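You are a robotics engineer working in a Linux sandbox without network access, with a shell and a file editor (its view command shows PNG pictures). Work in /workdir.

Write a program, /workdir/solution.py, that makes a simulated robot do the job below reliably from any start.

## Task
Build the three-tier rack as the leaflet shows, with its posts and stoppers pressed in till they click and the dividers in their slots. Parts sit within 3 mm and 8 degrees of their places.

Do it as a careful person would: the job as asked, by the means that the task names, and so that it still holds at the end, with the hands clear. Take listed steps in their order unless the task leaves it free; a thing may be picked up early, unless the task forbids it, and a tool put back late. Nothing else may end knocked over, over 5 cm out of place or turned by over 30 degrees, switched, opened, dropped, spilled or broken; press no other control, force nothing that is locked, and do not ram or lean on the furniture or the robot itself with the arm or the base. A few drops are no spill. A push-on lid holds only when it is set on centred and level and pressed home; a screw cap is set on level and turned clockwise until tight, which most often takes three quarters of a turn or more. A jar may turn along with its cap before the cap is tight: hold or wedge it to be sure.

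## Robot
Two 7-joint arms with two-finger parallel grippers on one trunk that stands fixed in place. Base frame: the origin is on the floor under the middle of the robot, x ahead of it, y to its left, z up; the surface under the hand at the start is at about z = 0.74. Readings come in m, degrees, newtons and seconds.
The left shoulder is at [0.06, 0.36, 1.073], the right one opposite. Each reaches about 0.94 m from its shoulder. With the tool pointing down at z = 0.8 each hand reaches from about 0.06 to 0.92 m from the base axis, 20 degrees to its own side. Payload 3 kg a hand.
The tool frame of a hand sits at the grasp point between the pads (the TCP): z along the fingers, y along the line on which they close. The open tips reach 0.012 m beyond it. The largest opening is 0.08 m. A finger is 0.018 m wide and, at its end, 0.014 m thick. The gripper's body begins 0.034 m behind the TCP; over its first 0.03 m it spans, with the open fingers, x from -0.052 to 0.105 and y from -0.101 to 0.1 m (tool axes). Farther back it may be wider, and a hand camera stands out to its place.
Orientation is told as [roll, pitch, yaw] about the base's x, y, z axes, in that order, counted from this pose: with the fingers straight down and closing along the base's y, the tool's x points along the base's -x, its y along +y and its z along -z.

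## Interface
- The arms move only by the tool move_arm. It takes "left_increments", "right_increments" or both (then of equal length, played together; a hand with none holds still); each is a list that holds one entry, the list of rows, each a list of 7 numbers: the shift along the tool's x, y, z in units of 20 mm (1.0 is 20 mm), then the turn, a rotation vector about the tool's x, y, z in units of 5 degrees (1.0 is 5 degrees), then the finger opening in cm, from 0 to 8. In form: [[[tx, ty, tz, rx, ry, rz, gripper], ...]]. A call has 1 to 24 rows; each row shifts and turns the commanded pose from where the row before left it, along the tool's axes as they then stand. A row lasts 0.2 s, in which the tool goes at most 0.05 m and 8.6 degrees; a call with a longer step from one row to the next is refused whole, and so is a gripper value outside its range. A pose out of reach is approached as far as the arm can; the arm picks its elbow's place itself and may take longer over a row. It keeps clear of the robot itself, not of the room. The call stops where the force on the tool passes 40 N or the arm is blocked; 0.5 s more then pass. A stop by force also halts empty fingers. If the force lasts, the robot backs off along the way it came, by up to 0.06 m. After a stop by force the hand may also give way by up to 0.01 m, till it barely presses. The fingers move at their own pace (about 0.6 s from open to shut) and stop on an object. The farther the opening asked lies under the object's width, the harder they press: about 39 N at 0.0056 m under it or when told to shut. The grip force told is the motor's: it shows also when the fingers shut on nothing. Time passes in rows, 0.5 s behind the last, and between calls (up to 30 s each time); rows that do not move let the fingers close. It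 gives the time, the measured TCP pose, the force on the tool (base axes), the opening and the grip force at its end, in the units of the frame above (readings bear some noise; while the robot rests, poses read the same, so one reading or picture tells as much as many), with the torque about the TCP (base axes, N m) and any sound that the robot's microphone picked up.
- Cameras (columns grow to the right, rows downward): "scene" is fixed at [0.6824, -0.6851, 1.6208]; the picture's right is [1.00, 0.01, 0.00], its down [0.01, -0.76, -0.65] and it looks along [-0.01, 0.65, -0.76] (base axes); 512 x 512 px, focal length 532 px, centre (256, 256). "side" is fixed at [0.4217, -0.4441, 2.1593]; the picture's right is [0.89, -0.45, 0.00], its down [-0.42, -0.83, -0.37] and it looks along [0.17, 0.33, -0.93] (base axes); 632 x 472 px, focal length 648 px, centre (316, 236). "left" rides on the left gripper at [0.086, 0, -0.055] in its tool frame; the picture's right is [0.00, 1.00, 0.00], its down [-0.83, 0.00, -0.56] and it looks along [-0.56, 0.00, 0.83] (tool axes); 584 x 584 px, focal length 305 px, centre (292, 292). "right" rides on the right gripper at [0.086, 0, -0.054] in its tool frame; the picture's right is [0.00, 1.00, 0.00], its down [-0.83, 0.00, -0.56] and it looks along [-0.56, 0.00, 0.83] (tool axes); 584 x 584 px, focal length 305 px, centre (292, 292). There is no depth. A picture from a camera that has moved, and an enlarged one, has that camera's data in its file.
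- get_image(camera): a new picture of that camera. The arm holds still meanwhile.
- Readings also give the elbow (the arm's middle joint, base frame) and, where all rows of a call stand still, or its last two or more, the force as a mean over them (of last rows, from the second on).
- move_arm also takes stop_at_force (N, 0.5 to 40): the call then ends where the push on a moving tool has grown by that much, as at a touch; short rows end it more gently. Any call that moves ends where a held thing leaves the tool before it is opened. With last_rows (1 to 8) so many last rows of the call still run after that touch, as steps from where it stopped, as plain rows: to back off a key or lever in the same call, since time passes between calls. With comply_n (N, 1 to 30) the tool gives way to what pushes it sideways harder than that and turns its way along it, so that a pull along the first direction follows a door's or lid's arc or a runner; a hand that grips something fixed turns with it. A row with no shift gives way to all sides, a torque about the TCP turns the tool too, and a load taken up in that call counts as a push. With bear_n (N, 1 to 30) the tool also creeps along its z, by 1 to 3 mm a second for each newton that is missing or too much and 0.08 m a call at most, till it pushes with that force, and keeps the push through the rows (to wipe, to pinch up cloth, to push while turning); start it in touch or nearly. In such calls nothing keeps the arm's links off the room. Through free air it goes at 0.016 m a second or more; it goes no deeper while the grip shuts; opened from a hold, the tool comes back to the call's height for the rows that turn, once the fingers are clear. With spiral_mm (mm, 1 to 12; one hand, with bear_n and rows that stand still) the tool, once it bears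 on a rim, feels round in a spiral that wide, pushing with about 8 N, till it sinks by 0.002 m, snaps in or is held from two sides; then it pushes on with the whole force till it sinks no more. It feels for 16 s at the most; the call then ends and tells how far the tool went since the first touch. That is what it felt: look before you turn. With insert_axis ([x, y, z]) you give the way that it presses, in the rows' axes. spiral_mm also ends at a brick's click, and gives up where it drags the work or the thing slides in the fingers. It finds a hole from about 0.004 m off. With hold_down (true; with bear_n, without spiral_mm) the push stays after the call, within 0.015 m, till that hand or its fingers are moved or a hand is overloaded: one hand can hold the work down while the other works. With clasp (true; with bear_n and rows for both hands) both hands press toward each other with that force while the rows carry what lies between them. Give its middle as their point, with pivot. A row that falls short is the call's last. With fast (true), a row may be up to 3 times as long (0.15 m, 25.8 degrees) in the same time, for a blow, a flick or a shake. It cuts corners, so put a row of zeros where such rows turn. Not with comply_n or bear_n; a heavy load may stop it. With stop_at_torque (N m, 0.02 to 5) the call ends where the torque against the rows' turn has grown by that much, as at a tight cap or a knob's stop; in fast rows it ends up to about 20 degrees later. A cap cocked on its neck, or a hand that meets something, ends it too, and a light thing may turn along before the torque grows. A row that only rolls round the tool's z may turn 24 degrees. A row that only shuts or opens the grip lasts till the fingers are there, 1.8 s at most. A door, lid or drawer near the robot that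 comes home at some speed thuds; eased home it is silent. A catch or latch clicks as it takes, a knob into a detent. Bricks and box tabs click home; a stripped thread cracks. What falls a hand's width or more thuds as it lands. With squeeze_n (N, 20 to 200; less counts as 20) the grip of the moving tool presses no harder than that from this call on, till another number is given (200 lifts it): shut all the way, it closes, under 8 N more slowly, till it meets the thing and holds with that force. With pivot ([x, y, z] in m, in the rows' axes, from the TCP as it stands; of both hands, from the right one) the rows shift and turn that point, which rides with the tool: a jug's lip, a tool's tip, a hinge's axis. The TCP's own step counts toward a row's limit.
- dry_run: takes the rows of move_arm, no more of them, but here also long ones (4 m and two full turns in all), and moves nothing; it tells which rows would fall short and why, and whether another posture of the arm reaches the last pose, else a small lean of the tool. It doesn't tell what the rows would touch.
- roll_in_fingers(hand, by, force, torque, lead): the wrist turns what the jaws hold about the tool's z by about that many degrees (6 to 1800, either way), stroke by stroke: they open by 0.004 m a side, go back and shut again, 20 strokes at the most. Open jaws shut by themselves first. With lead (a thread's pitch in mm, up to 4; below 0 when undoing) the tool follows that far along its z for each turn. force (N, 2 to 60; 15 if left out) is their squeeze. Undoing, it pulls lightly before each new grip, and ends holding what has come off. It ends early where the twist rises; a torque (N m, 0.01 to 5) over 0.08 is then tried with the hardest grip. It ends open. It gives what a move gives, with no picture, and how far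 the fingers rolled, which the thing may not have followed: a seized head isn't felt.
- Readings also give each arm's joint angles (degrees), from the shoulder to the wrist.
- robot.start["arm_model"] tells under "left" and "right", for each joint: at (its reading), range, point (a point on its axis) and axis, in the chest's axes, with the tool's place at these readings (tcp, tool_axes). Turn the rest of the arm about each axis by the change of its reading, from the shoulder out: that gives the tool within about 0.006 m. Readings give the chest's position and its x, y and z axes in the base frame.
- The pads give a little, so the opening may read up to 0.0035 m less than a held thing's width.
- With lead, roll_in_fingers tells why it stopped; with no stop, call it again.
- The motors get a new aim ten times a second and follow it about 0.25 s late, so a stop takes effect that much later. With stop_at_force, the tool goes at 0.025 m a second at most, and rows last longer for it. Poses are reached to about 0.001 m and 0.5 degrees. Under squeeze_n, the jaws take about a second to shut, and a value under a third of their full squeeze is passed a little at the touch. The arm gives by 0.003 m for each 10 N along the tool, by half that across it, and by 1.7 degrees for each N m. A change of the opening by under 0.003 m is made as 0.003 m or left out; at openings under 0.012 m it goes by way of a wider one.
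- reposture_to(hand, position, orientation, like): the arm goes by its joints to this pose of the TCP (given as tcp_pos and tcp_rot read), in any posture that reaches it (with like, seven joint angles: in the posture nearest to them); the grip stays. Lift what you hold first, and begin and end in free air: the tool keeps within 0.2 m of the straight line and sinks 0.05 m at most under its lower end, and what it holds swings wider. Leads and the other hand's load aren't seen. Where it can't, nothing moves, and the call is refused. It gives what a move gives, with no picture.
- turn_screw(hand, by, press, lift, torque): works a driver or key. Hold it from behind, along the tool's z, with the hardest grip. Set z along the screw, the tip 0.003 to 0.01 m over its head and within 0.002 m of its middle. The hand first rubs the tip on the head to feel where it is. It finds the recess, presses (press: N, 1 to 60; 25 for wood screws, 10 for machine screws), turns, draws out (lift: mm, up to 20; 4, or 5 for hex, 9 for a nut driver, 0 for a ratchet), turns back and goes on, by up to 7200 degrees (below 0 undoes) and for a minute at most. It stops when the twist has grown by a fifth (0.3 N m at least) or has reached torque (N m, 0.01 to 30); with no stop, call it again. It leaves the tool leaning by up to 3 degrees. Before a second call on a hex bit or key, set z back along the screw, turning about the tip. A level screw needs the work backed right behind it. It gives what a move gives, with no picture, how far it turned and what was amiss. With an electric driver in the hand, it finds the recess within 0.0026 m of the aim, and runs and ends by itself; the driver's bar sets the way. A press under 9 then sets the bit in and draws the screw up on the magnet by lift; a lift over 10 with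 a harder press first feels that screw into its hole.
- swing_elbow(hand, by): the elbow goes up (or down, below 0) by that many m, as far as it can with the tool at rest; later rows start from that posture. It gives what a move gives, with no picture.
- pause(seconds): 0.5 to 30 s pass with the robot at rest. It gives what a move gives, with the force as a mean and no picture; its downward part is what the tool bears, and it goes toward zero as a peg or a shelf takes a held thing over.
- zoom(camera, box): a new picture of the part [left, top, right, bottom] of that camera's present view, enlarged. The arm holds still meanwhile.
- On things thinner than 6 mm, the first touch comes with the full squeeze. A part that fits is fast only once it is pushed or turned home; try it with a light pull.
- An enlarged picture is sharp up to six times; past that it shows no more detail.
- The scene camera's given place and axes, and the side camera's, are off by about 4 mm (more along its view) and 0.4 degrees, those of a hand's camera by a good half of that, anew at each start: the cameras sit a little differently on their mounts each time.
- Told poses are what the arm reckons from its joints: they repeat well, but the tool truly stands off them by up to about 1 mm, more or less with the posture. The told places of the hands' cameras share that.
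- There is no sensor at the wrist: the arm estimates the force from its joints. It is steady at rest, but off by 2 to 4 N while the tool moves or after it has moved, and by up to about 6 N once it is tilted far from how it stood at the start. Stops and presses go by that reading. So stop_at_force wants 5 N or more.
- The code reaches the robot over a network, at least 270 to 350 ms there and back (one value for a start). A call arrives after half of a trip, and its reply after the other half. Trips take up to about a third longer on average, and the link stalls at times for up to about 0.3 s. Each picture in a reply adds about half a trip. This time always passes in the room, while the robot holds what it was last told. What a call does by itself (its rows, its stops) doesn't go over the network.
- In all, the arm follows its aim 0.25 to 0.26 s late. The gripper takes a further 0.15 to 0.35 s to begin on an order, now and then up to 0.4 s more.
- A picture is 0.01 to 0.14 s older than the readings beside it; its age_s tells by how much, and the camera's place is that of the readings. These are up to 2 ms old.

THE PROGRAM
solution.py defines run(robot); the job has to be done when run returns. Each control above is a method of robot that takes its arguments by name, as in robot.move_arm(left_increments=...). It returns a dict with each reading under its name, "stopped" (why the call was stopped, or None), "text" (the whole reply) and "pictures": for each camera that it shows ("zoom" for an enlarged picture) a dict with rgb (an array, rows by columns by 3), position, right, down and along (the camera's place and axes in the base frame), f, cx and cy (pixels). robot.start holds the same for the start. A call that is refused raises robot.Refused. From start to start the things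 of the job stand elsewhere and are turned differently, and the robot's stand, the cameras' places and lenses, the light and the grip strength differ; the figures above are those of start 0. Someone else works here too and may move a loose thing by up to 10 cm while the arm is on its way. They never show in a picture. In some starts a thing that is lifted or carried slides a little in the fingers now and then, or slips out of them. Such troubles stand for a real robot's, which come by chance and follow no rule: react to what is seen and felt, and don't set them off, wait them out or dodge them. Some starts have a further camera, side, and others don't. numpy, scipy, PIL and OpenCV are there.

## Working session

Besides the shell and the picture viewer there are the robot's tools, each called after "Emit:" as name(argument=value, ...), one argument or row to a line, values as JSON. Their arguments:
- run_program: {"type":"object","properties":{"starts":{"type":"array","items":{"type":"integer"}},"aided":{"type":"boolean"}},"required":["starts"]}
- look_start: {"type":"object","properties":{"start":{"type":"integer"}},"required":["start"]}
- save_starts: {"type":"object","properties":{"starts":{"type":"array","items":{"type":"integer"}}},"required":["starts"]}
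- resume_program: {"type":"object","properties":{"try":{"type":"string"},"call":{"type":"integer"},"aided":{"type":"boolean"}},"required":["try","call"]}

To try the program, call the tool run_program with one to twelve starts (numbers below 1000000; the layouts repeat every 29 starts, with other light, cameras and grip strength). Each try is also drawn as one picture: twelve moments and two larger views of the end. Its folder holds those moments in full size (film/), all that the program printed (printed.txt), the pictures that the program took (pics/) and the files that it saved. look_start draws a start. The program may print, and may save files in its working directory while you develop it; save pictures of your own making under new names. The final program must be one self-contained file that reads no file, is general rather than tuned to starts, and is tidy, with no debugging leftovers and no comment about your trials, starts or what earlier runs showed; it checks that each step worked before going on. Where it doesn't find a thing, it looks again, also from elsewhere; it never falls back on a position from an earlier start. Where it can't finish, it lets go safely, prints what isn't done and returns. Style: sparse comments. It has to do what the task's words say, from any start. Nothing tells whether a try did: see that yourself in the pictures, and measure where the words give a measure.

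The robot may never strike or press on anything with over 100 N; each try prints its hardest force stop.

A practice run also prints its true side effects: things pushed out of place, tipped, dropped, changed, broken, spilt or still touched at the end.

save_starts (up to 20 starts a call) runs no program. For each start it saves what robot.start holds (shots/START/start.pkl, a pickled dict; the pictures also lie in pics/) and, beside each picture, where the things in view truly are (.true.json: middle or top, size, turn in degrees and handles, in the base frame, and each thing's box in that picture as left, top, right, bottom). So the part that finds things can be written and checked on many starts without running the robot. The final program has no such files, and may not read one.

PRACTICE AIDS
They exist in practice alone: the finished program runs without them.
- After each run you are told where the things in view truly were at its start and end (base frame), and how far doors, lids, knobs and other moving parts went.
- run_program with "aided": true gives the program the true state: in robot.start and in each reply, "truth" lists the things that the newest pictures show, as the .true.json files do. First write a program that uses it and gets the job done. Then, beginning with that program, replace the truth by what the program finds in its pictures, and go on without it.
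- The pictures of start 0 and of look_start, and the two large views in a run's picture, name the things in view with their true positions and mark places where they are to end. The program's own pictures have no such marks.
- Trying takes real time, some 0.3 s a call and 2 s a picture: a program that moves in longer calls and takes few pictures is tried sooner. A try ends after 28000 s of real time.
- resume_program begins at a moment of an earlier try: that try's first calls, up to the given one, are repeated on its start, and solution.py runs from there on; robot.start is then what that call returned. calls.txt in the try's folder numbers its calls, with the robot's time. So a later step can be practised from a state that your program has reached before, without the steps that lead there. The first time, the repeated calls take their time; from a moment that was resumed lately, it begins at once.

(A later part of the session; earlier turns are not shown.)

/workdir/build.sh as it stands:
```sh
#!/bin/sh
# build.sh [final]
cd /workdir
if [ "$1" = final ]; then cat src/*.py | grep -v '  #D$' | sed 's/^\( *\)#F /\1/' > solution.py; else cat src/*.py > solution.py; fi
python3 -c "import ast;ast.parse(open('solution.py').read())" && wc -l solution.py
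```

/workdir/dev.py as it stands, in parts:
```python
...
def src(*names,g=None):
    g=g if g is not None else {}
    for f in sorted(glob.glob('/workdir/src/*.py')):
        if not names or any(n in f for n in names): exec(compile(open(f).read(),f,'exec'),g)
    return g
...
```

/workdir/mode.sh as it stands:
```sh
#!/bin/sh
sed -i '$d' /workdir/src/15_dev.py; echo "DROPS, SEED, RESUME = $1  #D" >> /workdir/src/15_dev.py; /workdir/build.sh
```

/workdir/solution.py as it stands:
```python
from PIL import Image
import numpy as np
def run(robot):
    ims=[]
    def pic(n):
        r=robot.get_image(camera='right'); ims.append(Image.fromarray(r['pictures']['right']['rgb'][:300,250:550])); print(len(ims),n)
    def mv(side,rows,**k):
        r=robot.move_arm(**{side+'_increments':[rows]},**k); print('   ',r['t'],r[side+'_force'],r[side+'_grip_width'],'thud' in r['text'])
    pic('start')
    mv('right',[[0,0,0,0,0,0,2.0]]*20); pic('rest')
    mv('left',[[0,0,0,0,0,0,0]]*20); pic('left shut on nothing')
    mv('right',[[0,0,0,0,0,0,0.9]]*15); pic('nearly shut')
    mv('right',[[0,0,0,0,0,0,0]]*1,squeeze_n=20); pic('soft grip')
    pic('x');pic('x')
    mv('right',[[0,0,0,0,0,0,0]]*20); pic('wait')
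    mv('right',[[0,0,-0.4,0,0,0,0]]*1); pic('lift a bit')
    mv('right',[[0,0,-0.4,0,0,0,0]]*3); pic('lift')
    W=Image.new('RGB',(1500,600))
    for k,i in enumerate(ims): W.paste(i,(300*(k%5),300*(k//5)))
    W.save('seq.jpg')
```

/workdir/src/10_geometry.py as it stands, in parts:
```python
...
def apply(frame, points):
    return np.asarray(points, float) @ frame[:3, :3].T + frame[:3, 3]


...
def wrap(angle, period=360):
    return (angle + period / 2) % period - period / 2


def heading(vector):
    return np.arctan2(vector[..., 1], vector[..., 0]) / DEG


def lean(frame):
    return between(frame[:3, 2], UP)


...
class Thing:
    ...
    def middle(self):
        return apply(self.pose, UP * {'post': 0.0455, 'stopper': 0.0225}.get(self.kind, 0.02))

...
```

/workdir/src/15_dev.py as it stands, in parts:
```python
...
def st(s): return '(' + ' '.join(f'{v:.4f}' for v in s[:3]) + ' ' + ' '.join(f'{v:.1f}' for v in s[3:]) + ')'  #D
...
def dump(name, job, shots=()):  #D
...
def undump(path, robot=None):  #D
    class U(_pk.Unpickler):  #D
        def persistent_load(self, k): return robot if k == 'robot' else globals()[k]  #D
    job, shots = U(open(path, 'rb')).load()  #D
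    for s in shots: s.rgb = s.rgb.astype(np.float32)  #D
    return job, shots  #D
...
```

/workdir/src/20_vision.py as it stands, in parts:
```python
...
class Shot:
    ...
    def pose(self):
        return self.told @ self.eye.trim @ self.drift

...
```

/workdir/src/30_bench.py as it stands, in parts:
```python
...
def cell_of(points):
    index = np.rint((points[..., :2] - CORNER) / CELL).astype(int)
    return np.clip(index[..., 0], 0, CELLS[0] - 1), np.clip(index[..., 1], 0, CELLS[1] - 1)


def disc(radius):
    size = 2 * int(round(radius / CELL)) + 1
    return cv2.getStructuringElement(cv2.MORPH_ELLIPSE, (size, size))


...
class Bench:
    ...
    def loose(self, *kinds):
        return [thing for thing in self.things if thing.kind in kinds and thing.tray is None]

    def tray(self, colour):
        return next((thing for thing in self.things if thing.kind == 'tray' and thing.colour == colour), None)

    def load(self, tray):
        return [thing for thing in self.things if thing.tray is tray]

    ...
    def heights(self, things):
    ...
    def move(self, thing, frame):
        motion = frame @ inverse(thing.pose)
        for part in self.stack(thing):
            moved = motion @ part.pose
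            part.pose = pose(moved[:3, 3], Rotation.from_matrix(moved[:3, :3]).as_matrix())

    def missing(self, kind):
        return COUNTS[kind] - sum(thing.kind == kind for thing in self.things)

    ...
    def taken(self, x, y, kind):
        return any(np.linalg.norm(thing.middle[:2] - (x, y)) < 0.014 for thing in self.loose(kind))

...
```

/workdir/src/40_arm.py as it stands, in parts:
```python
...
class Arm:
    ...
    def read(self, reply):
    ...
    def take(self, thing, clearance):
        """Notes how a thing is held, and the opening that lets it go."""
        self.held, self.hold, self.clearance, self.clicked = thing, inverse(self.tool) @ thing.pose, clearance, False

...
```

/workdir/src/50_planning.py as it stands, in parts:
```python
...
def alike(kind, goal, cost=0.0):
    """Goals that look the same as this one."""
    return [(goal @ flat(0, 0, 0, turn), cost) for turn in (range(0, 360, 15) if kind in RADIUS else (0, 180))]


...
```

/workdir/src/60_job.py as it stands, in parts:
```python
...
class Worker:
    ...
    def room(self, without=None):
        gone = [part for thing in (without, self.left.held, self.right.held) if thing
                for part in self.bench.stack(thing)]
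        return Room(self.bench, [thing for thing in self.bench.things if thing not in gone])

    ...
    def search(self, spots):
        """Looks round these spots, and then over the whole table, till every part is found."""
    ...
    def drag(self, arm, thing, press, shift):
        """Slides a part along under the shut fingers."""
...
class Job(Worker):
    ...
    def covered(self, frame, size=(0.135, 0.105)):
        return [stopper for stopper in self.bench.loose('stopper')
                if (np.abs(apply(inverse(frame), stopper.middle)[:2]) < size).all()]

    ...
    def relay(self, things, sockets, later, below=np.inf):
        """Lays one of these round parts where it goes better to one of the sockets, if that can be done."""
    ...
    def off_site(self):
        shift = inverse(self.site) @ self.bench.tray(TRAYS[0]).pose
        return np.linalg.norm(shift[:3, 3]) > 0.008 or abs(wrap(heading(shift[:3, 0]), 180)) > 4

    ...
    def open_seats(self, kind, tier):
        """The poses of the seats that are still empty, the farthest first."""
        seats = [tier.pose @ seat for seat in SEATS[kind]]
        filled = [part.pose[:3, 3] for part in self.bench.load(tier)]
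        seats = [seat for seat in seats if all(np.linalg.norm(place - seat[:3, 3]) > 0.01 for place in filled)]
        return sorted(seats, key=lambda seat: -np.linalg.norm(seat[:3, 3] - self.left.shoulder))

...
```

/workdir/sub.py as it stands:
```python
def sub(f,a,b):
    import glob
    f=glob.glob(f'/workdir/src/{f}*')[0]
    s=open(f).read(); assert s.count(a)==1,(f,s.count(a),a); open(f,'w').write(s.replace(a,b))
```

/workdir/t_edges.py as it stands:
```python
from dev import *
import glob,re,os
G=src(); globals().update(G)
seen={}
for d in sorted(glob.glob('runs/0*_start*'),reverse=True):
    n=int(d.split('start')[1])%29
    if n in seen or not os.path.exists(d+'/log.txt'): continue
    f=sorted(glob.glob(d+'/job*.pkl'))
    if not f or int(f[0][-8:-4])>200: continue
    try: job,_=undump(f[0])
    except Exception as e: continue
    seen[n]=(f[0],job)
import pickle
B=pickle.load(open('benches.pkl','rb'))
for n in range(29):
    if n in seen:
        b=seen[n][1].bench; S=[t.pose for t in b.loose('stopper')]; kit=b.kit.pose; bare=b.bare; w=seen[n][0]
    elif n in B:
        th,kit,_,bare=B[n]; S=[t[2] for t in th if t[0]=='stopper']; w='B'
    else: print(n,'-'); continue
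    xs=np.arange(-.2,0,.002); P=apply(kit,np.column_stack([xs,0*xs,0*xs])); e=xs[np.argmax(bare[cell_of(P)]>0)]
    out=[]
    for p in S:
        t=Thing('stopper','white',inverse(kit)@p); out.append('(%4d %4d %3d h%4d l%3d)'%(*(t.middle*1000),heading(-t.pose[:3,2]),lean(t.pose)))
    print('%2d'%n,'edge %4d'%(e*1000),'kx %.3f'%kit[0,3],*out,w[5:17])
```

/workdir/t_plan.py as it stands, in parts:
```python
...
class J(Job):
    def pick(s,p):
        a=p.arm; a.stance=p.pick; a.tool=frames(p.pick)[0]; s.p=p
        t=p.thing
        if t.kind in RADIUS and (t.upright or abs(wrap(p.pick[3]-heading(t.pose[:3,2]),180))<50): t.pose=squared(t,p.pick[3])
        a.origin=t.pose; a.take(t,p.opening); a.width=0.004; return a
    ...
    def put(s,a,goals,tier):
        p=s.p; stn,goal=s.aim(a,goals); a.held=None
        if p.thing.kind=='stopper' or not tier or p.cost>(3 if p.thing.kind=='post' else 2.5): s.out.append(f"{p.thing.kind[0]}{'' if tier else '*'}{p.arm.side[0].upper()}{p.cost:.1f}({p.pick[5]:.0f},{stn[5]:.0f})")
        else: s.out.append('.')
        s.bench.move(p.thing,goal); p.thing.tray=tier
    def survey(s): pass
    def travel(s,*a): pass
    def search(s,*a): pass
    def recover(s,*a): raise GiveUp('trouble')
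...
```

View /workdir/runs/028_start141/v047_insp_stopper.jpg

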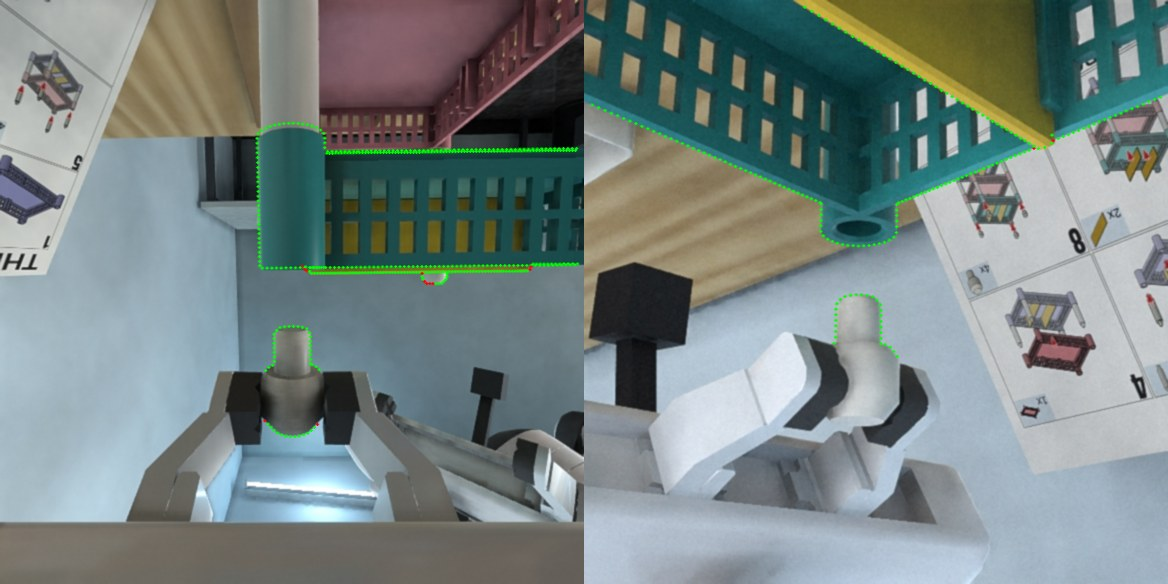

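```bash
cd /workdir && ./mode.sh "{}, 0, ''" >/dev/null; diff solution.py runs/028_start134/solution.py | head; ls runs/028_start134/job*; cat > /tmp/x.py <<'E'
import sys; sys.path.insert(0,'/workdir')
from dev import *
import os,glob
G=src(); globals().update(G); G['note']=print
f=[f for f in sorted(glob.glob('/workdir/runs/028_start134/job*.pkl')) if int(f[-8:-4])<750][-1]
job,_=undump(f); os.chdir('/tmp')
b=job.bench; tier=b.tray('teal'); goals=[g for s in job.open_seats('stopper',tier) for g in alike('stopper',s)]
def pick(p): print(p.cost,st(p.pick),min(c for _,c in p.goals)); raise SystemExit
job.pick=pick
job.relay(b.loose('stopper'),goals,job.room())
E
python3 /tmp/x.py; grep -n "def relay" -A24 src/60_job.py
```

```text
runs/028_start134/job0042.pkl
runs/028_start134/job0138.pkl
runs/028_start134/job0179.pkl
runs/028_start134/job0229.pkl
runs/028_start134/job0278.pkl
runs/028_start134/job0326.pkl
runs/028_start134/job0360.pkl
runs/028_start134/job0400.pkl
runs/028_start134/job0447.pkl
runs/028_start134/job0484.pkl
runs/028_start134/job0526.pkl
runs/028_start134/job0561.pkl
runs/028_start134/job0598.pkl
runs/028_start134/job0632.pkl
runs/028_start134/job0674.pkl
runs/028_start134/job0725.pkl
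runs/028_start134/job1102.pkl
runs/028_start134/job1195.pkl
relay stopper 336 [2.6, 2.7, 2.9, 2.9, 2.9, 2.9, 3.0, 3.0] 0.9
0.9468622036264284 (0.5806 -0.1332 0.7548 11.4 0.0 0.0) 5.27374171358119
535:    def relay(self, things, sockets, later, below=np.inf):
536-        """Lays one of these round parts where it goes better to one of the sockets, if that can be done."""
537-        kind, goals, easiest = things[0].kind, [], self.choose(things, seizes, None)
538-        if easiest is None:
539-            return False
540-        # A stopper that stands on its head is only tipped so far that it falls on its side.
541-        manners = [(0, 90, 0), (4 * MM, 90, 3)] + [(4 * MM, 112, 5)] * int(lean(easiest.thing.pose) > 140)
542-        for spot, bearing in itertools.product(self.spots(easiest.thing, later), range(-20, 340, 90)):
543-            ghost = [lying(kind, spot, bearing)]
544-            onward = self.choose(ghost, grips, sockets, later, later)
545-            cost = min(onward.cost, 7) if onward else 8 if self.choose(ghost, seizes, None, later) else np.inf
546-            if cost < below:
547-                cost = 2 * cost + 5 * abs(spot[1] - easiest.thing.middle[1]) + 1.5 * self.bench.in_front(spot)
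548-                goals += [(lying(kind, spot + rise * UP, bearing + turn, tipped).pose, cost + extra + abs(turn) / 60)
549-                          for rise, tipped, extra in manners for turn in (-30, 0, 30)]
550-        plan = goals and (self.choose([easiest.thing], seizes, goals) or self.choose(things, seizes, goals))
551-        note('relay', kind, len(goals), sorted(round(float(c) / 2, 1) for _, c in goals[1::3])[:8], plan and round(plan.cost, 1))  #D
552-        if plan:
553-            self.lay(self.pick(plan), goals)
554-        return bool(plan)
555-
556-    def work_free(self, thing):
557-        """Drags a part that no grip fits one stroke toward where there is more room, if that can be done."""
558-        room, shell = self.room(thing), CLOUDS[thing.kind]
559-        core = apply(thing.pose, shell - np.clip(shell - shell.mean(0), -0.003, 0.003))
```

```bash
cd /workdir && rm -rf bak/src_b && cp -r src bak/src_b && python3 - <<'E'
from sub import sub
sub('50', """        if goals and cost + least < limit:
            turns =""", """        if cost + least >= limit:
            continue
        if goals:
            turns =""")
sub('50', """            awkward = 1.5 * abs(np.sin(2 * turn * DEG)) + 0.5 * abs(np.sin(turn * DEG))
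""", """            awkward = np.interp(abs(wrap(turn, 180)), (0, 15, 30, 45, 60, 75, 90), (0, 0.9, 1.6, 2.6, 4.5, 3.5, 0.5))
""")
sub('40', "for force in (16, 24, 32):", "for force in (16, 24, 32, 37):")
sub('30', """    def best_of(self""", """    def margin(self, stopper):
        \"\"\"How far a stopper's centre of mass is from the nearest edge over which it could drop.\"\"\"
        centre = apply(stopper.pose, 0.0205 * UP)
        lower = (self.heights([]) < centre[2] - RADIUS['stopper'] - 6 * MM) | (self.bare == 0)
        return np.linalg.norm(FLOOR[lower] - centre[:2], axis=1).min()

    def best_of(self""")
sub('30', """        if score > least and not self.taken(*thing.middle[:2], thing.kind):
            self.things.append(thing)
""", """        if score > least and not self.taken(*thing.middle[:2], thing.kind) and not self.buried(thing, []):
            self.things.append(thing)

    def buried(self, thing, others):
        return thing.middle[2] < cv2.erode(self.heights(others), disc(0.004))[cell_of(thing.middle)] - 4 * MM
""")
sub('30', "if score < 0.5 or thing.middle[2] < floor[cell_of(thing.middle)] - 4 * MM:", "if score < 0.5 or self.buried(thing, self.things):")
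sub('60', '''        """Moves away the stoppers that the rack would make hard to take. Gives those that have to go but cannot."""
        stoppers, stuck = self.bench.loose('stopper'), []
''', '''        """Moves the stoppers that lie on an edge or that the rack would box in. Gives those that cannot be moved."""
        stoppers, stuck = sorted(self.bench.loose('stopper'), key=self.bench.margin), []
''')
sub('60', """            needed = (np.isinf(later) or self.off_site() and stopper in self.covered(self.site)
""", """            needed = (np.isinf(later) or self.bench.margin(stopper) < 7 * MM
                      or self.off_site() and stopper in self.covered(self.site)
""")
E
./build.sh; sed -n 40,70p t_plan.py; python3 /tmp/x.py
```

```text
2341 solution.py
        b.leaflet=Thing('tray','white',leaf); b.leaflet.solids=[LEAFLET]
        while b.missing('stopper'):
            t=Thing('stopper','white',b.kit.pose@pool[r.integers(len(pool))]); top=cv2.dilate(b.heights(b.things),disc(.004))
            if not t.upright:
                m=t.middle+r.normal(0,.006,3); m[2]=b.ground(*m[:2])+.0112; t=lying('stopper',m,r.uniform(0,360))
                if (top[cell_of(apply(t.pose,CLOUDS['stopper']))]>m[2]-.010).any() or min(np.linalg.norm(m-a.shoulder) for a in j.arms)>.935: continue
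            if all(np.linalg.norm(o.middle-t.middle)>.04 for o in b.loose('stopper')): b.things.append(t)
    b.leaflet=Thing('tray','white',leaf); b.leaflet.solids=[LEAFLET]
    return j
if __name__=='__main__' or True:
  for n in map(int,sys.argv[1:]) if sys.argv[1:] else range(29):
    j=make(n); t0=time.time()
    try: j.build()
    except GiveUp as e: j.out.append('FAIL')
    print(n,f'{time.time()-t0:.0f}s',*j.out,flush=True)
relay stopper 336 [2.6, 2.7, 2.9, 2.9, 2.9, 2.9, 3.0, 3.0] 10.6
10.552264594488275 (0.5836 -0.1358 0.7613 -33.6 0.0 -12.0) 5.27374171358119
```

```bash
cd /workdir && python3 - <<'E'
from sub import sub
sub('50', """(0, 0.9, 1.6, 2.6, 4.5, 3.5, 0.5))
""", """(0, 0.9, 1.6, 2.6, 4.5, 3.5, 0.5))
            awkward *= 1 + 3 * max(thing.pose[2, 2], 0)
""")
sub('60', """        # A stopper that stands on its head is only tipped so far that it falls on its side.
        manners = [(0, 90, 0), (4 * MM, 90, 3)] + [(4 * MM, 112, 5)] * int(lean(easiest.thing.pose) > 140)
""", """        manners, slant = [(0, 90, 0), (4 * MM, 90, 3)], lean(easiest.thing.pose)
        if slant > 140:
            # A stopper that stands on its head is only tipped so far that it falls on its side.
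            manners.append((4 * MM, 112, 5))
        elif kind == 'stopper' and slant > 60:
            manners += [(1.5 * MM, tipped, 1) for tipped in (73, 81, 100, 110) if abs(tipped - slant) < 8]
""")
E
./build.sh; python3 /tmp/x.py; cat > t_newb.py <<'E'
exec(open('t_edges.py').read().split("import pickle")[0])
import pickle
B=pickle.load(open('benches.pkl','rb'))
for n,(f,job) in seen.items():
    b=job.bench
    if b.leaflet and not any(b.missing(k) for k in COUNTS): B[n]=([(t.kind,t.colour,t.pose) for t in b.things],b.kit.pose,b.leaflet.pose,b.bare)
pickle.dump(B,open('benches.pkl','wb')); print(sorted(B))
E
cp benches.pkl bak/benches_old.pkl; python3 t_newb.py; (timeout 560 python3 t_plan.py $(seq 0 14) > /tmp/p1.txt 2>&1 & timeout 560 python3 t_plan.py $(seq 15 28) > /tmp/p2.txt 2>&1; wait); cat /tmp/p1.txt /tmp/p2.txt
```

```text
2346 solution.py
relay stopper 672 [2.6, 2.7, 2.9, 2.9, 2.9, 2.9, 3.0, 3.0] 8.0
7.953487445353444 (0.5806 -0.1332 0.7548 11.4 0.0 0.0) 5.27374171358119
[0, 1, 2, 3, 4, 5, 6, 7, 8, 9, 10, 11, 12, 13, 14, 15, 16, 17, 18, 19, 20, 21, 22, 23, 24, 25, 26, 27, 28]
Traceback (most recent call last):
  File "/workdir/t_plan.py", line 52, in <module>
    try: j.build()
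         ~~~~~~~^^
  File "/workdir/src/60_job.py", line 782, in build
    self.persist(self.fill, *self.unfinished()[0])
    ~~~~~~~~~~~~^^^^^^^^^^^^^^^^^^^^^^^^^^^^^^^^^^
  File "/workdir/src/60_job.py", line 764, in persist
    return step(*arguments)
  File "/workdir/src/60_job.py", line 717, in fill
    self.set_base()
    ~~~~~~~~~~~~~^^
  File "/workdir/src/60_job.py", line 653, in set_base
    stuck = self.clear_stoppers()
  File "/workdir/src/60_job.py", line 620, in clear_stoppers
    if not self.relay([stopper], sockets, self.finished(self.site, others)) and needed:
           ~~~~~~~~~~^^^^^^^^^^^^^^^^^^^^^^^^^^^^^^^^^^^^^^^^^^^^^^^^^^^^^^
  File "/workdir/src/60_job.py", line 546, in relay
    for spot, bearing in itertools.product(self.spots(easiest.thing, later), range(-20, 340, 90)):
                                           ~~~~~~~~~~^^^^^^^^^^^^^^^^^^^^^^
  File "/workdir/src/60_job.py", line 521, in spots
    even &= ((top < BOARD + MM) | (np.abs(top - HOLDER) < MM)) & (cv2.erode(self.bench.bare, disc(0.014)) > 0)
                                                                  ~~~~~~~~~^^^^^^^^^^^^^^^^^^^^^^^^^^^^^^
cv2.error: OpenCV(4.12.0) :-1: error: (-5:Bad argument) in function 'erode'
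> Overload resolution failed:
>  - src data type = bool is not supported
>  - Expected Ptr<cv::UMat> for argument 'src'

15 25s s*R13.2(-22,-22) s*R9.6(-22,-21) s*R8.8(0,1) . . pR5.6(-12,-12) pL5.9(22,22) pL5.1(-12,-12) pL4.0(0,0) . pR5.6(-12,-12) pL5.6(-30,-30) pL5.0(-22,-22) pL4.0(0,-0) . . . sR2.0(38,-52) sR2.5(38,-52) sL2.7(-12,78) s*R7.9(22,20) sL2.3(30,-60)
16 24s s*R11.1(22,22) s*L13.4(22,22) . . pR5.7(-12,-12) pL5.4(-12,-12) pL5.1(-12,-12) pL4.1(0,-0) . pR5.9(-12,-12) pL5.5(-22,-22) pL5.0(-22,-22) pL4.4(0,0) . . . sR2.1(30,-60) sL2.4(30,-60) sL2.8(30,-61) s*R8.7(0,-0) sR2.1(30,-60)
17 30s s*R14.4(30,30) s*L16.8(22,23) s*L5.8(0,-0) . . pR4.3(-12,-12) pL4.6(0,0) pL4.5(0,0) pL4.0(0,0) . pR5.7(0,-0) pL4.7(-12,-12) pL4.3(0,0) pL4.4(0,0) . . . sR2.0(-22,68) s*R5.5(-22,-22) sR1.8(38,-52) s*R7.7(12,12) sR2.0(30,-60) s*L6.9(30,30) sL1.9(38,-52)
18 30s s*R7.7(0,-1) t*R1.0(0,-0) . . pR5.7(-12,-12) pL6.0(22,22) pL5.5(-12,-12) pL4.0(0,0) . pR6.5(-22,-22) pL5.6(-30,-30) pL5.2(-30,-30) pL4.4(0,0) . . . sR2.5(-30,60) s*R8.0(0,4) sR1.5(38,-35) s*R10.1(22,20) sR2.7(12,-78) s*L11.8(-22,-24) sL2.2(30,-60)
19 22s s*L9.7(0,1) . . pL5.7(22,22) pR5.2(-12,-12) pL4.0(0,-0) pL4.0(0,0) . pL5.8(-30,-30) pL5.2(-22,-22) pL4.4(0,-0) pL4.4(0,-0) . . . sR1.8(38,-52) sL2.8(0,90) sL4.2(0,-91) s*R9.3(22,22) sL2.9(30,-60)
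20 28s s*L7.0(0,-1) . . pR7.8(-38,-38) pL5.9(-22,-22) pL4.7(-12,-12) pL4.4(0,0) . pL7.7(-45,-45) pL5.3(-30,-30) pL4.7(-12,-12) pL4.4(0,-0) . . dR3.9(30,30) sR0.6(-12,-12) sR2.6(38,-52) s*L8.0(30,30) sL2.5(30,-60) s*L10.7(-22,-21) sR2.7(30,-60)
Traceback (most recent call last):
  File "/workdir/t_plan.py", line 52, in <module>
    try: j.build()
         ~~~~~~~^^
  File "/workdir/src/60_job.py", line 782, in build
    self.persist(self.fill, *self.unfinished()[0])
    ~~~~~~~~~~~~^^^^^^^^^^^^^^^^^^^^^^^^^^^^^^^^^^
  File "/workdir/src/60_job.py", line 764, in persist
    return step(*arguments)
  File "/workdir/src/60_job.py", line 717, in fill
    self.set_base()
    ~~~~~~~~~~~~~^^
  File "/workdir/src/60_job.py", line 653, in set_base
    stuck = self.clear_stoppers()
  File "/workdir/src/60_job.py", line 620, in clear_stoppers
    if not self.relay([stopper], sockets, self.finished(self.site, others)) and needed:
           ~~~~~~~~~~^^^^^^^^^^^^^^^^^^^^^^^^^^^^^^^^^^^^^^^^^^^^^^^^^^^^^^
  File "/workdir/src/60_job.py", line 546, in relay
    for spot, bearing in itertools.product(self.spots(easiest.thing, later), range(-20, 340, 90)):
                                           ~~~~~~~~~~^^^^^^^^^^^^^^^^^^^^^^
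  File "/workdir/src/60_job.py", line 521, in spots
    even &= ((top < BOARD + MM) | (np.abs(top - HOLDER) < MM)) & (cv2.erode(self.bench.bare, disc(0.014)) > 0)
                                                                  ~~~~~~~~~^^^^^^^^^^^^^^^^^^^^^^^^^^^^^^
cv2.error: OpenCV(4.12.0) :-1: error: (-5:Bad argument) in function 'erode'
> Overload resolution failed:
>  - src data type = bool is not supported
>  - Expected Ptr<cv::UMat> for argument 'src'
```

```bash
cd /workdir && python3 - <<'E'
import pickle,numpy as np
B=pickle.load(open('benches.pkl','rb'))
B={n:(*v[:3],v[3].astype(np.uint8)) for n,v in B.items()}
pickle.dump(B,open('benches.pkl','wb'))
from sub import sub
sub('30', """        lower = (self.heights([]) < centre[2] - RADIUS['stopper'] - 6 * MM) | (self.bare == 0)
""", """        lower = self.heights([]) < centre[2] - RADIUS['stopper'] - 6 * MM
        lower |= (self.bare == 0) & (FLOOR[..., 0] < self.kit.pose[0, 3])
""")
s=open('t_plan.py').read()
s=s.replace("a=p.arm; a.stance=p.pick;","a=p.arm; s.m=(f'[{s.bench.margin(p.thing)*1000:.0f},{abs(wrap(p.pick[3]-heading(p.thing.pose[:3,2]),180)):.0f},{(p.pick[2]-p.thing.middle[2])*1000:.0f}]' if p.thing.kind=='stopper' and p.ways is seizes else ''); a.stance=p.pick;")
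s=s.replace("{stn[5]:.0f})\")","{stn[5]:.0f}){s.m}\")").replace("p.cost>(3 if p.thing.kind=='post' else 2.5)","p.cost>(8 if p.thing.kind=='post' else 3.5)")
open('t_plan.py','w').write(s)
E
./build.sh; (timeout 570 python3 t_plan.py $(seq 0 14) > /tmp/p1.txt 2>&1 & timeout 570 python3 t_plan.py $(seq 15 28) > /tmp/p2.txt 2>&1; wait); cat /tmp/p1.txt /tmp/p2.txt | sed 's/\( \.\)\+/ ./g'
```

```text
2347 solution.py
0 35s s*R9.5(0,-1)[3,75,3] . sR1.9(38,-52) s*R8.8(12,12)[68,45,4] sR1.9(45,-45) s*L9.4(12,10)[58,45,4] sL2.2(30,-60) s*R10.6(12,13)[9,45,4] sR2.1(30,-60)
1 31s s*R7.0(-12,-13)[55,0,4] t*R0.6(-12,-12) . sR2.1(45,-45) s*R6.8(-12,-12)[120,0,4] sR2.2(38,-52) s*R8.5(30,29)[53,90,5] sR2.6(30,-60) s*L8.9(12,13)[30,30,4] sL2.5(30,-60)
2 26s s*L8.2(30,30)[43,90,5] s*L7.4(-12,9)[64,0,4] s*R8.6(0,2)[70,15,3] t*L1.3(-12,-12) . sR2.4(-22,68) sL2.6(45,-45) sR3.4(45,-45) s*L11.0(-22,-22)[146,90,9] sL3.0(12,-78)
3 46s . s*R6.9(0,-2)[49,90,3] sR2.0(-22,68) s*R7.9(12,13)[112,15,4] sR1.8(45,-45) s*L11.2(-30,-30)[77,30,6] sR2.0(45,-45) s*L10.9(-12,-11)[68,75,4] sL2.5(30,-60)
4 34s t*R6.0(0,-0) s*L9.8(-30,-30)[16,90,5] s*R6.4(0,1)[78,0,3] t*R0.1(0,0) . sR2.2(30,-60) sR2.2(-22,68) s*R7.4(0,-0)[16,90,3] sL2.2(30,-60) s*R8.1(-12,-12)[85,15,4] sR2.1(22,-68)
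5 27s s*R8.9(12,12)[38,30,4] s*R8.8(22,23)[73,90,9] s*R6.4(12,12)[124,0,4] . sR2.0(30,-60) sR2.4(30,-60) sR3.1(45,-45) s*R8.2(38,39)[104,0,6] sL2.2(30,-60)
6 24s s*R6.5(12,12)[4,90,4] s*R12.8(-12,-13)[70,30,8] s*L10.6(-12,-10)[123,30,4] t*R0.2(-12,-12) . sR1.9(38,-52) sR2.3(38,-52) sL3.2(45,-45) s*L8.2(22,22)[70,30,5] sL2.1(22,-68)
7 30s s*R8.1(0,-0)[76,15,3] . sR1.9(38,-52) sL4.4(30,-73) s*L7.0(12,13)[28,90,4] sR2.2(45,-45) s*R10.1(12,12)[88,30,4] sL2.9(30,-60)
8 20s s*L7.5(12,12)[31,90,4] s*L9.9(-12,-13)[54,0,4] s*R9.0(0,0)[71,90,3] t*R0.2(-12,-12) . sR2.1(-22,68) sL2.7(-22,68) sR3.2(45,-45) sL4.4(0,90)
Traceback (most recent call last):
  File "/workdir/src/40_arm.py", line 82, in follow
    reply = self.robot.move_arm(**{f'{self.side}_increments': [rows[first:first + 24]]}, **options)
            ^^^^^^^^^^^^^^^^^^^
AttributeError: 'Rb' object has no attribute 'move_arm'

During handling of the above exception, another exception occurred:

Traceback (most recent call last):
  File "/workdir/t_plan.py", line 52, in <module>
    try: j.build()
         ~~~~~~~^^
  File "/workdir/src/60_job.py", line 782, in build
    self.persist(self.fill, *self.unfinished()[0])
    ~~~~~~~~~~~~^^^^^^^^^^^^^^^^^^^^^^^^^^^^^^^^^^
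  File "/workdir/src/60_job.py", line 764, in persist
    return step(*arguments)
  File "/workdir/src/60_job.py", line 725, in fill
    arm = arm or self.fetch(kind, tier, goals)
                 ~~~~~~~~~~^^^^^^^^^^^^^^^^^^^
  File "/workdir/src/60_job.py", line 672, in fetch
    if not any(map(self.work_free, fallen)) and not any(map(self.unslot, fallen)):
           ~~~^^^^^^^^^^^^^^^^^^^^^^^^^^^^^
  File "/workdir/src/60_job.py", line 586, in work_free
    self.drag(arm, thing, press, shift)
    ~~~~~~~~~^^^^^^^^^^^^^^^^^^^^^^^^^^
  File "/workdir/src/60_job.py", line 336, in drag
    arm.settle(raised(press, 0.012))
    ~~~~~~~~~~^^^^^^^^^^^^^^^^^^^^^^
  File "/workdir/src/40_arm.py", line 118, in settle
    self.go(paced([self.stance, goal], 0.012))
    ~~~~~~~^^^^^^^^^^^^^^^^^^^^^^^^^^^^^^^^^^^
  File "/workdir/src/40_arm.py", line 108, in go
    stopped = self.follow(path)
  File "/workdir/src/40_arm.py", line 83, in follow
    except self.robot.Refused as refusal:
           ^^^^^^^^^^^^^^^^^^
AttributeError: 'Rb' object has no attribute 'Refused'
15 27s s*R13.2(-22,-22)[25,45,9] s*R9.6(-22,-21)[37,90,9] s*R8.8(0,1)[61,90,3] . sR2.0(38,-52) sR2.5(38,-52) sL2.7(-12,78) s*R7.9(22,20)[31,90,5] sL2.3(30,-60)
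16 26s s*R11.1(22,22)[3,0,9] s*L13.4(22,22)[12,15,9] . sR2.1(30,-60) sL2.4(30,-60) sL2.8(30,-61) s*R8.7(0,-0)[54,30,3] sR2.1(30,-60)
17 34s s*R14.4(30,30)[22,15,5] s*L16.8(22,23)[25,90,5] s*L5.8(0,-0)[20,0,3] . sR2.0(-22,68) s*R5.5(-22,-22)[131,0,5] sR1.8(38,-52) s*R7.7(12,12)[27,90,4] sR2.0(30,-60) s*L6.9(30,30)[124,15,5] sL1.9(38,-52)
18 34s s*R7.7(0,-1)[109,0,3] t*R1.0(0,-0) . sR2.5(-30,60) s*R8.0(0,4)[23,90,3] sR1.5(38,-35) s*R10.1(22,20)[16,15,10] sR2.7(12,-78) s*L11.8(-22,-24)[57,45,9] sL2.2(30,-60)
19 23s s*L9.7(0,1)[4,75,3] . sR1.8(38,-52) sL2.8(0,90) sL4.2(0,-91) s*R9.3(22,22)[113,90,5] sL2.9(30,-60)
20 29s s*L7.0(0,-1)[43,90,3] . dR3.9(30,30) sR0.6(-12,-12) sR2.6(38,-52) s*L8.0(30,30)[40,0,8] sL2.5(30,-60) s*L10.7(-22,-21)[105,0,5] sR2.7(30,-60)
21 28s s*R8.5(0,0)[77,30,3] s*R8.7(0,10)[80,30,3] t*R2.6(0,-0) . sR2.3(-30,60) sR2.3(30,-60) sL3.0(38,-52) s*L11.5(-12,-12)[78,90,4] sR3.7(-38,52)
22 28s s*R11.9(22,22)[379,0,5] s*R13.8(30,31)[410,45,6] . sR0.4(0,0) sR2.0(-30,43) sR2.7(30,-60) s*L8.0(12,25)[34,15,4] sR2.3(38,-52)
23 25s s*R6.3(22,21)[4,0,5] s*R6.6(0,-0)[108,0,3] . sR1.9(38,-52) sR2.4(30,-60) sL4.2(0,90) s*R9.4(-22,-21)[71,0,6] sL2.1(30,-60)
24 30s s*R7.6(12,12)[2,90,4] . sR1.9(38,-52) sL3.4(-30,60) s*L8.4(30,30)[132,30,5] sL2.0(45,-45) s*L9.3(-22,-22)[71,30,6] sR3.4(0,90)
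25 27s s*R11.0(-12,-12)[124,45,8] . sL2.8(38,-53) sR3.2(45,-45) s*R7.1(12,11)[8,90,4] sR2.2(45,-45) s*L9.4(-22,-22)[70,0,7] sL2.4(30,-60)
26 22s t*R0.5(12,12) . sL1.8(-22,-22) sR2.3(-30,-30) s*R6.3(12,12)[32,15,4] sR2.1(22,-68) s*L7.0(0,-1)[107,30,3] sL1.7(45,-45)
27 35s s*L7.5(30,30)[80,0,5] t*L1.3(0,0) . sL2.3(38,-52) s*L6.8(0,0)[20,0,3] sL2.3(-12,78) s*R7.9(-12,-12)[18,90,4] sR2.5(22,-68) s*L8.8(22,16)[11,30,5] sL2.4(22,-68)
28 32s s*L7.5(30,30)[30,90,5] s*R7.5(0,0)[125,0,3] t*L1.4(-12,-12) . pL8.0(-45,-45) . dR4.9(30,30) sR2.4(-30,60) sR2.9(-38,52) s*R7.7(22,21)[9,0,5] sR2.5(30,-60) s*L10.8(12,10)[19,30,4] sL2.7(22,-68)
```

```bash
cd /workdir && python3 - <<'E'
s=open('t_plan.py').read()
s=s.replace("    def survey(s): pass\n","    def survey(s): pass\n    def drag(s,a,t,press,shift): s.out.append('DRAG'); s.bench.move(t,pose(shift)@t.pose)\n")
open('t_plan.py','w').write(s)
E
(timeout 570 python3 t_plan.py 9 > /tmp/p1.txt 2>&1 & timeout 570 python3 t_plan.py $(seq 10 14) > /tmp/p2.txt 2>&1; wait); cat /tmp/p1.txt /tmp/p2.txt | sed 's/\( \.\)\+/ ./g'; ls -td /tmp/w[0-9]* | head -2; grep -l "work free" $(ls -td /tmp/w[0-9]* | head -2 | sed 's/$/\/log.txt/') | xargs grep -v -E 'aim|STEP' | cut -c1-150; grep -v '^      t' runs/022_start96/log.txt | grep -E 'relay|pick white st|site|make way' | head -20
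```

```text
Trying again, as the yellow divider cannot be set down as it is held.
9 6s s*R7.5(12,13)[12,15,4] s*R8.3(22,22)[114,90,6] DRAG FAIL
10 29s s*R11.7(22,19)[5,90,10] s*R5.3(0,-1)[6,0,3] s*R5.9(0,1)[80,0,3] s*R7.6(0,-0)[88,90,3] t*R0.1(-0,-0) . sR2.1(-22,68) sR2.7(-22,68) sR3.3(22,-68) s*R10.0(-30,-30)[105,30,5] sL2.1(22,-68)
11 34s s*L10.7(0,-0)[32,90,3] s*R8.1(0,-1)[103,30,3] . sR2.1(30,-60) sR3.1(45,-45) s*L8.3(12,12)[83,0,4] sR2.5(30,-60) s*R11.2(38,38)[23,90,7] sL3.6(45,-45)
12 35s . sR2.1(30,-60) s*R6.1(12,13)[18,90,4] sR1.8(45,-45) s*L7.8(30,30)[27,90,6] sL2.1(30,-60) s*L11.0(-22,-22)[73,90,9] sR2.2(30,-60)
13 28s s*R7.3(0,-1)[129,15,3] t*R0.1(0,0) . sR1.4(30,-46) sR2.4(-22,68) s*L6.4(-22,-22)[50,0,5] sL1.9(38,-52) s*R7.6(38,38)[57,15,6] sR1.9(38,-52)
14 28s s*R6.6(0,-0)[7,15,3] . sR2.4(45,-45) sR2.9(22,-68) sR3.5(-12,73) s*L9.5(-12,-12)[74,45,4] sL2.3(30,-60)
/tmp/w4990
/tmp/w4992
site 1.87 [] 1.9 [0.7461 0.0014]
relay stopper 216 [2.0, 2.4, 2.8, 2.9, 3.0, 3.1, 3.2, 3.4] 7.5
relay stopper 315 [2.4, 2.8, 2.9, 2.9, 3.0, 3.1, 3.2, 3.3] 8.3
work free yellow divider 13 [(3.2, [-70.0, 0.0]), (3.8, [-67.6, 18.1]), (9.9, [-19.3, 5.2]), (10.0, [-17.3, 10.0]), (10.0, [-30.0, 0.0]), (10.0, [-29.
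   drag right (0.6518 -0.1289 0.7648 60.0 0.0 0.0) [-70.0, 0.0, 0.0]
TROUBLE the yellow divider cannot be set down as it is held 
site 1.88 [] 1.91 [0.7461 0.0014]
relay stopper 216 [1.7, 1.7, 1.7, 1.8, 2.0, 2.0, 2.1, 2.3] 2.1
pick white stopper at [ 0.6739 -0.1009  0.7594] right cost 2.05 (0.6680 -0.1015 0.7656 96.0 0.0 0.0)
relay stopper 192 [1.7, 1.7, 1.8, 2.0, 2.3, 2.4, 2.4, 2.9] 3.2
pick white stopper at [ 0.5679 -0.1028  0.759 ] left cost 3.25 (0.5688 -0.1042 0.7656 -147.0 0.0 0.0)
relay stopper 336 [1.1, 1.2, 1.2, 1.2, 1.2, 1.3, 1.4, 1.4] 2.1
pick white stopper at [0.6323 0.1426 0.7598] left cost 2.09 (0.6323 0.1426 0.7624 -72.6 0.0 0.0)
relay stopper 336 [1.1, 1.2, 1.2, 1.2, 1.2, 1.3, 1.4, 1.4] 2.8
pick white stopper at [0.5368 0.115  0.7516] left cost 2.77 (0.5304 0.1184 0.7545 17.9 0.0 0.0)
pick white stopper at [0.5891 0.2473 0.7795] left cost 1.61 (0.5885 0.2459 0.7850 -113.0 0.0 45.0)
pick white stopper at [0.5906 0.2414 0.7758] right cost 2.17 (0.5905 0.2399 0.7812 88.7 0.0 -30.0)
relay stopper 336 [1.1, 1.2, 1.4, 1.4, 1.6, 1.6, 1.6, 1.7] 3.4
pick white stopper at [0.5848 0.0085 0.7756] left cost 3.42 (0.5826 0.0014 0.7812 -155.2 0.0 38.0)
pick white stopper at [ 0.583  -0.3051  0.7736] right cost 1.92 (0.5835 -0.3037 0.7803 68.9 0.0 38.0)
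relay stopper 336 [1.7, 1.7, 1.8, 1.8, 1.8, 1.8, 1.8, 1.8] 4.6
pick white stopper at [0.7651 0.1534 0.7604] left cost 4.61 (0.7601 0.1511 0.7659 -65.0 0.0 -30.0)
pick white stopper at [0.6347 0.2814 0.7754] left cost 2.21 (0.6408 0.2791 0.7808 -20.3 0.0 30.0)
relay stopper 336 [1.7, 1.7, 2.0, 2.0, 2.0, 2.1, 2.2, 2.2] 6.7
pick white stopper at [0.7118 0.1158 0.7613] left cost 6.66 (0.7073 0.1209 0.7661 89.5 0.0 45.0)
pick white stopper at [ 0.5789 -0.2122  0.7733] right cost 3.14 (0.5854 -0.2113 0.7798 7.7 0.0 22.0)
```

```bash
cd /workdir && python3 - <<'E'
import pickle,numpy as np,glob,re
B=pickle.load(open('benches.pkl','rb')); O=pickle.load(open('bak/benches_old.pkl','rb')); v=O[9]; B[9]=(*v[:3],v[3].astype(np.uint8)); pickle.dump(B,open('benches.pkl','wb'))
# lay outcomes
for f in sorted(glob.glob('runs/0*_start*/log.txt')):
    if int(f[5:8])<16: continue
    L=open(f).read().split('\n'); out=[]
    for i,l in enumerate(L):
        if l.startswith('relay stopper'):
            aim=None;w=''
            for j in range(i+2,min(i+70,len(L))):
                if L[j].startswith(('TROUBLE','relay','STEP')): break
                if L[j].startswith('   aim'): aim=L[j].split('(')[1].split(')')[0].split(); w=re.search(r' w ([\d.]+)',L[j-1]).group(1)
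                if aim and L[j].startswith('   confirm'):
                    m=np.array(eval('['+L[j].split('[')[1].split(']')[0]+']')); sc=float(L[j].split()[3])
                    out.append(f"{'H' if float(aim[2])>.775 else 'b'}{float(w)*1000:.0f}:{np.linalg.norm(m[:2]):.0f}"+('' if sc>.45 else 'LOST')+(f'(r{aim[4]})' if abs(float(aim[4]))>3 else '')); break
    print(f[5:17],*out)
E
```

```text
016_start58/ H33:1 H33:6 b23:4 H23:4
016_start59/ H21:4 H22:4 H32:4 H23:3
016_start62/ H20:4 H20:3 H22:6 H23:4 H22:3
016_start75/ b22:1 H23:6LOST H32:8
016_start79/ H23:5 b20:5 H33:3 b20:3
016_start86/ H21:2 b22:0 H32:1
017_start75/ H21:2
018_start91/ H32:2 H20:1
018_start93/ H22:3
018_start94/ H23:8
018_start95/ H33:4 H32:9 b21:2 H21:2
018_start96/ H23:3
018_start97/ H32:4 H21:1 b32:14LOST
018_start98/ H22:3
018_start99/
019_start98/
020_start98/ H20:2 H32:7
021_start95/
022_start96/ H32:4 b23:2 H33:8(r-18.9) H33:2 H33:0 H23:3
023_start95/ H23:4
024_start100 H21:2 H21:5 b32:1 H33:2
024_start101 H33:6 H32:0
024_start102 H32:4 H23:6 H21:10 H33:6
024_start103 H22:1 H20:0LOST
024_start104 b20:2 H32:8 b21:2 H32:7 H21:2
024_start105 H21:2 H33:3(r18.6) H21:11
024_start106
024_start107 H21:4 H21:10
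026_start106 b21:0 H32:9 H33:4
027_start104 H21:6
028_start130 H32:1 H33:6
028_start132 H23:5 H22:0
028_start134 H21:2 H32:0 b22:6
028_start135 H32:1
028_start138 H32:4(r15.8) b21:0
028_start140 H22:4 H23:2
028_start141 b32:2 H20:2 H22:11
028_start142 b22:3 b22:4
028_start143 H21:3 b22:1 b33:3 H34:7
028_start144 H21:3 H32:1 H34:11
```

```bash
cd /workdir && python3 - <<'E'
import numpy as np,glob,re
for f in sorted(glob.glob('runs/0*_start*/log.txt')):
    if int(f[5:8])<16: continue
    L=open(f).read().split('\n'); kit=re.search(r'kit \[([^\]]*)',open(f).read()); kit=kit and kit.group(1)
    for i,l in enumerate(L):
        if l.startswith('relay stopper'):
            aim=None
            for j in range(i+2,min(i+70,len(L))):
                if L[j].startswith(('TROUBLE','relay','STEP')): break
                if L[j].startswith('   grip'): g=L[j]
                if L[j].startswith('   aim'): aim=L[j]
                if aim and L[j].startswith('   confirm'):
                    m=np.array(eval('['+L[j].split('[')[1].split(']')[0]+']')); sc=float(L[j].split()[3])
                    if sc<.45 or np.linalg.norm(m[:2])>8.5:
                        print(f[5:17],'kit',kit,g,aim,L[j],sep=' ')
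                        k=[k for k in range(i,j) if "stop_at_force': 7" in L[k]][-1]
                        for q in (k,k+1): print('      ',re.sub(r'q \[.*?\]','',L[q])[58:175], L[q][-14:] if 'heard' in L[q] else '')
                        if sc<.45: print('    ',[x for x in L[j:j+60] if 'found' in x][:1])
                    break
E
```

```text
016_start75/ kit  0.5967 -0.0531    grip (0.6625 -0.0118 0.7664 5.1 0.0 0.0) 0.040 cost 5.39    aim (0.5907 -0.3707 0.7796 70.0 0.0 -0.0) 3.5    confirm white stopper 0.44 moved [3.6, -5.3, -0.6] lean 91 turn 66.2
       , 0.6, -0.1] [0.3, 0.2, 0.0] F [-0.3, -0.1, 0.6] w 0.0229  {'stop_at_force': 7}   
       , 0.3, -0.0] [0.2, 0.1, 0.0] F [-0.4, -1.0, 0.8] w 0.0398     
     ['   found white stopper [ 0.5885 -0.3761  0.7719] lean 91']
018_start95/ kit  0.59   -0.0514    grip (0.5826 0.0983 0.7659 -114.6 0.0 38.0) 0.038 cost 5.00    aim (0.5909 -0.1130 0.7822 70.0 -0.3 38.5) 7.3    confirm white stopper 0.88 moved [2.8, 8.7, -0.2] lean 90 turn -0.1
       0.2, 0.4, 2.7] [0.1, -0.1, 0.1] F [-1.9, -2.8, 0.2] w 0.0322  {'stop_at_force': 7} stopped in row 8 (left hand): the  
       .0, -0.1, -0.1] [-0.1, 0.0, 0.0] F [-2.0, -2.7, 0.3] w 0.0382     
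018_start97/ kit  0.6025 -0.0399    grip (0.6506 -0.0577 0.7689 19.7 0.0 22.0) 0.044 cost 3.61    aim (0.7866 -0.2140 0.7705 160.0 0.4 21.9) 4.6    confirm white stopper 0.38 moved [12.8, -4.7, -0.5] lean 90 turn 18.9
       .1, 0.2, 1.1] [-0.3, 0.0, -0.2] F [0.6, 0.5, 5.0] w 0.0323  {'stop_at_force': 7}   
       0.1, 0.1, -0.7] [0.4, 0.0, -0.0] F [1.2, 0.8, 0.1] w 0.0443     
     ['   found white stopper [ 0.7921 -0.2219  0.7605] lean 89']
024_start102 kit  0.6041 -0.0747    grip (0.5991 0.0650 0.7655 -156.5 0.0 22.0) 0.027 cost 3.69    aim (0.6060 0.2546 0.7809 -110.0 0.0 35.4) 3.8    confirm white stopper 0.80 moved [1.6, 9.4, -0.6] lean 70 turn 3.0
       0.5, -0.3, 3.5] [-0.0, 0.2, -0.2] F [3.3, -0.8, 0.9] w 0.0209  {'stop_at_force': 7} stopped in row 8 (left hand): the 
       -0.5, 0.1, -0.1] [0.0, 0.0, 0.0] F [2.9, -1.0, 1.2] w 0.027     
024_start103 kit  0.5923 -0.0491    grip (0.6125 -0.2022 0.7628 86.4 0.0 0.0) 0.027 cost 3.56    aim (0.5759 -0.3126 0.7796 160.0 0.0 -0.7) 3.6    confirm white stopper 0.00 moved [0.0, 0.0, 0.0] lean 90 turn 0.0
       0.2, 0.0, 0.6] [0.3, 0.0, 0.1] F [2.4, -1.1, 2.8] w 0.0203  {'stop_at_force': 7}   
       0.0, 0.0, 0.4] [-0.3, 0.0, 0.0] F [1.9, -1.4, 3.0] w 0.0273     
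     []
024_start105 kit  0.6406 -0.0792    grip (0.6658 0.0798 0.7644 -81.4 0.0 -12.0) 0.037 cost 6.28    aim (0.7033 0.2552 0.7809 70.0 0.0 -12.6) 4.7    confirm white stopper 0.86 moved [0.5, 11.1, -0.2] lean 90 turn -0.0
       0.4, -0.7, 3.6] [0.2, -0.2, -0.3] F [-2.4, 2.2, 7.8] w 0.0208  {'stop_at_force': 7}   
       0.1, 0.0, -1.6] [-0.1, -0.0, 0.1] F [-1.4, 2.0, 6.2] w 0.0208     
024_start107 kit 0.6487 0.0616    grip (0.6545 -0.0640 0.7632 -106.5 0.0 0.0) 0.037 cost 5.97    aim (0.6467 0.0518 0.7799 -20.0 0.0 -6.5) 5.2    confirm white stopper 0.88 moved [9.7, -3.6, -0.2] lean 90 turn 1.5
       .3, -0.4, 1.5] [0.1, 0.0, -0.1] F [0.2, 0.6, 2.2] w 0.0207  {'stop_at_force': 7}   
       -0.6, -0.6, 0.9] [0.1, -0.1, 0.4] F [-1.3, 0.0, 2.7] w 0.0363     
026_start106 kit None    grip (0.6642 -0.1479 0.7647 84.3 0.0 -12.0) 0.044 cost 4.71    aim (0.5683 -0.2693 0.7820 160.0 -0.3 -12.0) 5.2    confirm white stopper 0.89 moved [8.4, -3.0, -4.2] lean 89 turn -0.1
        [-0.2, -0.8, 0.4] [-0.2, -0.2, -0.1] F [0.8, -0.9, -1.4] w 0.0322  {'stop_at_force': 7}   
        [-0.3, -0.5, 0.1] [0.4, -0.0, -0.1] F [0.0, 0.2, -1.5] w 0.0444     
028_start141 kit  0.5793 -0.0406    grip (0.6607 -0.2014 0.7677 88.4 0.0 -12.0) 0.045 cost 12.05    aim (0.5717 0.1859 0.7845 70.0 -0.0 -12.5) 7.0    confirm white stopper 0.88 moved [7.8, 8.4, -0.2] lean 88 turn 33.6
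       1, 0.1, 2.2] [-0.2, 0.0, -0.1] F [-4.4, -0.9, 6.4] w 0.0221  {'stop_at_force': 7}   
       0, 0.1, -1.2] [0.0, -0.0, 0.1] F [-3.8, -0.2, 5.4] w 0.0221     
028_start144 kit 0.6829 0.0724    grip (0.6812 0.1995 0.7644 87.4 0.0 22.0) 0.040 cost 5.26    aim (0.6992 0.3367 0.7815 -5.0 -0.8 22.2) 9.8    confirm white stopper 0.70 moved [10.1, -2.9, -0.2] lean 73 turn 5.8
       3, 0.3, 1.5] [0.1, 0.2, -0.2] F [-1.0, -3.4, 6.3] w 0.0335  {'stop_at_force': 7}   
       2, 0.3, -0.2] [0.0, 0.1, -0.0] F [-1.2, -2.1, 5.2] w 0.0335     
```

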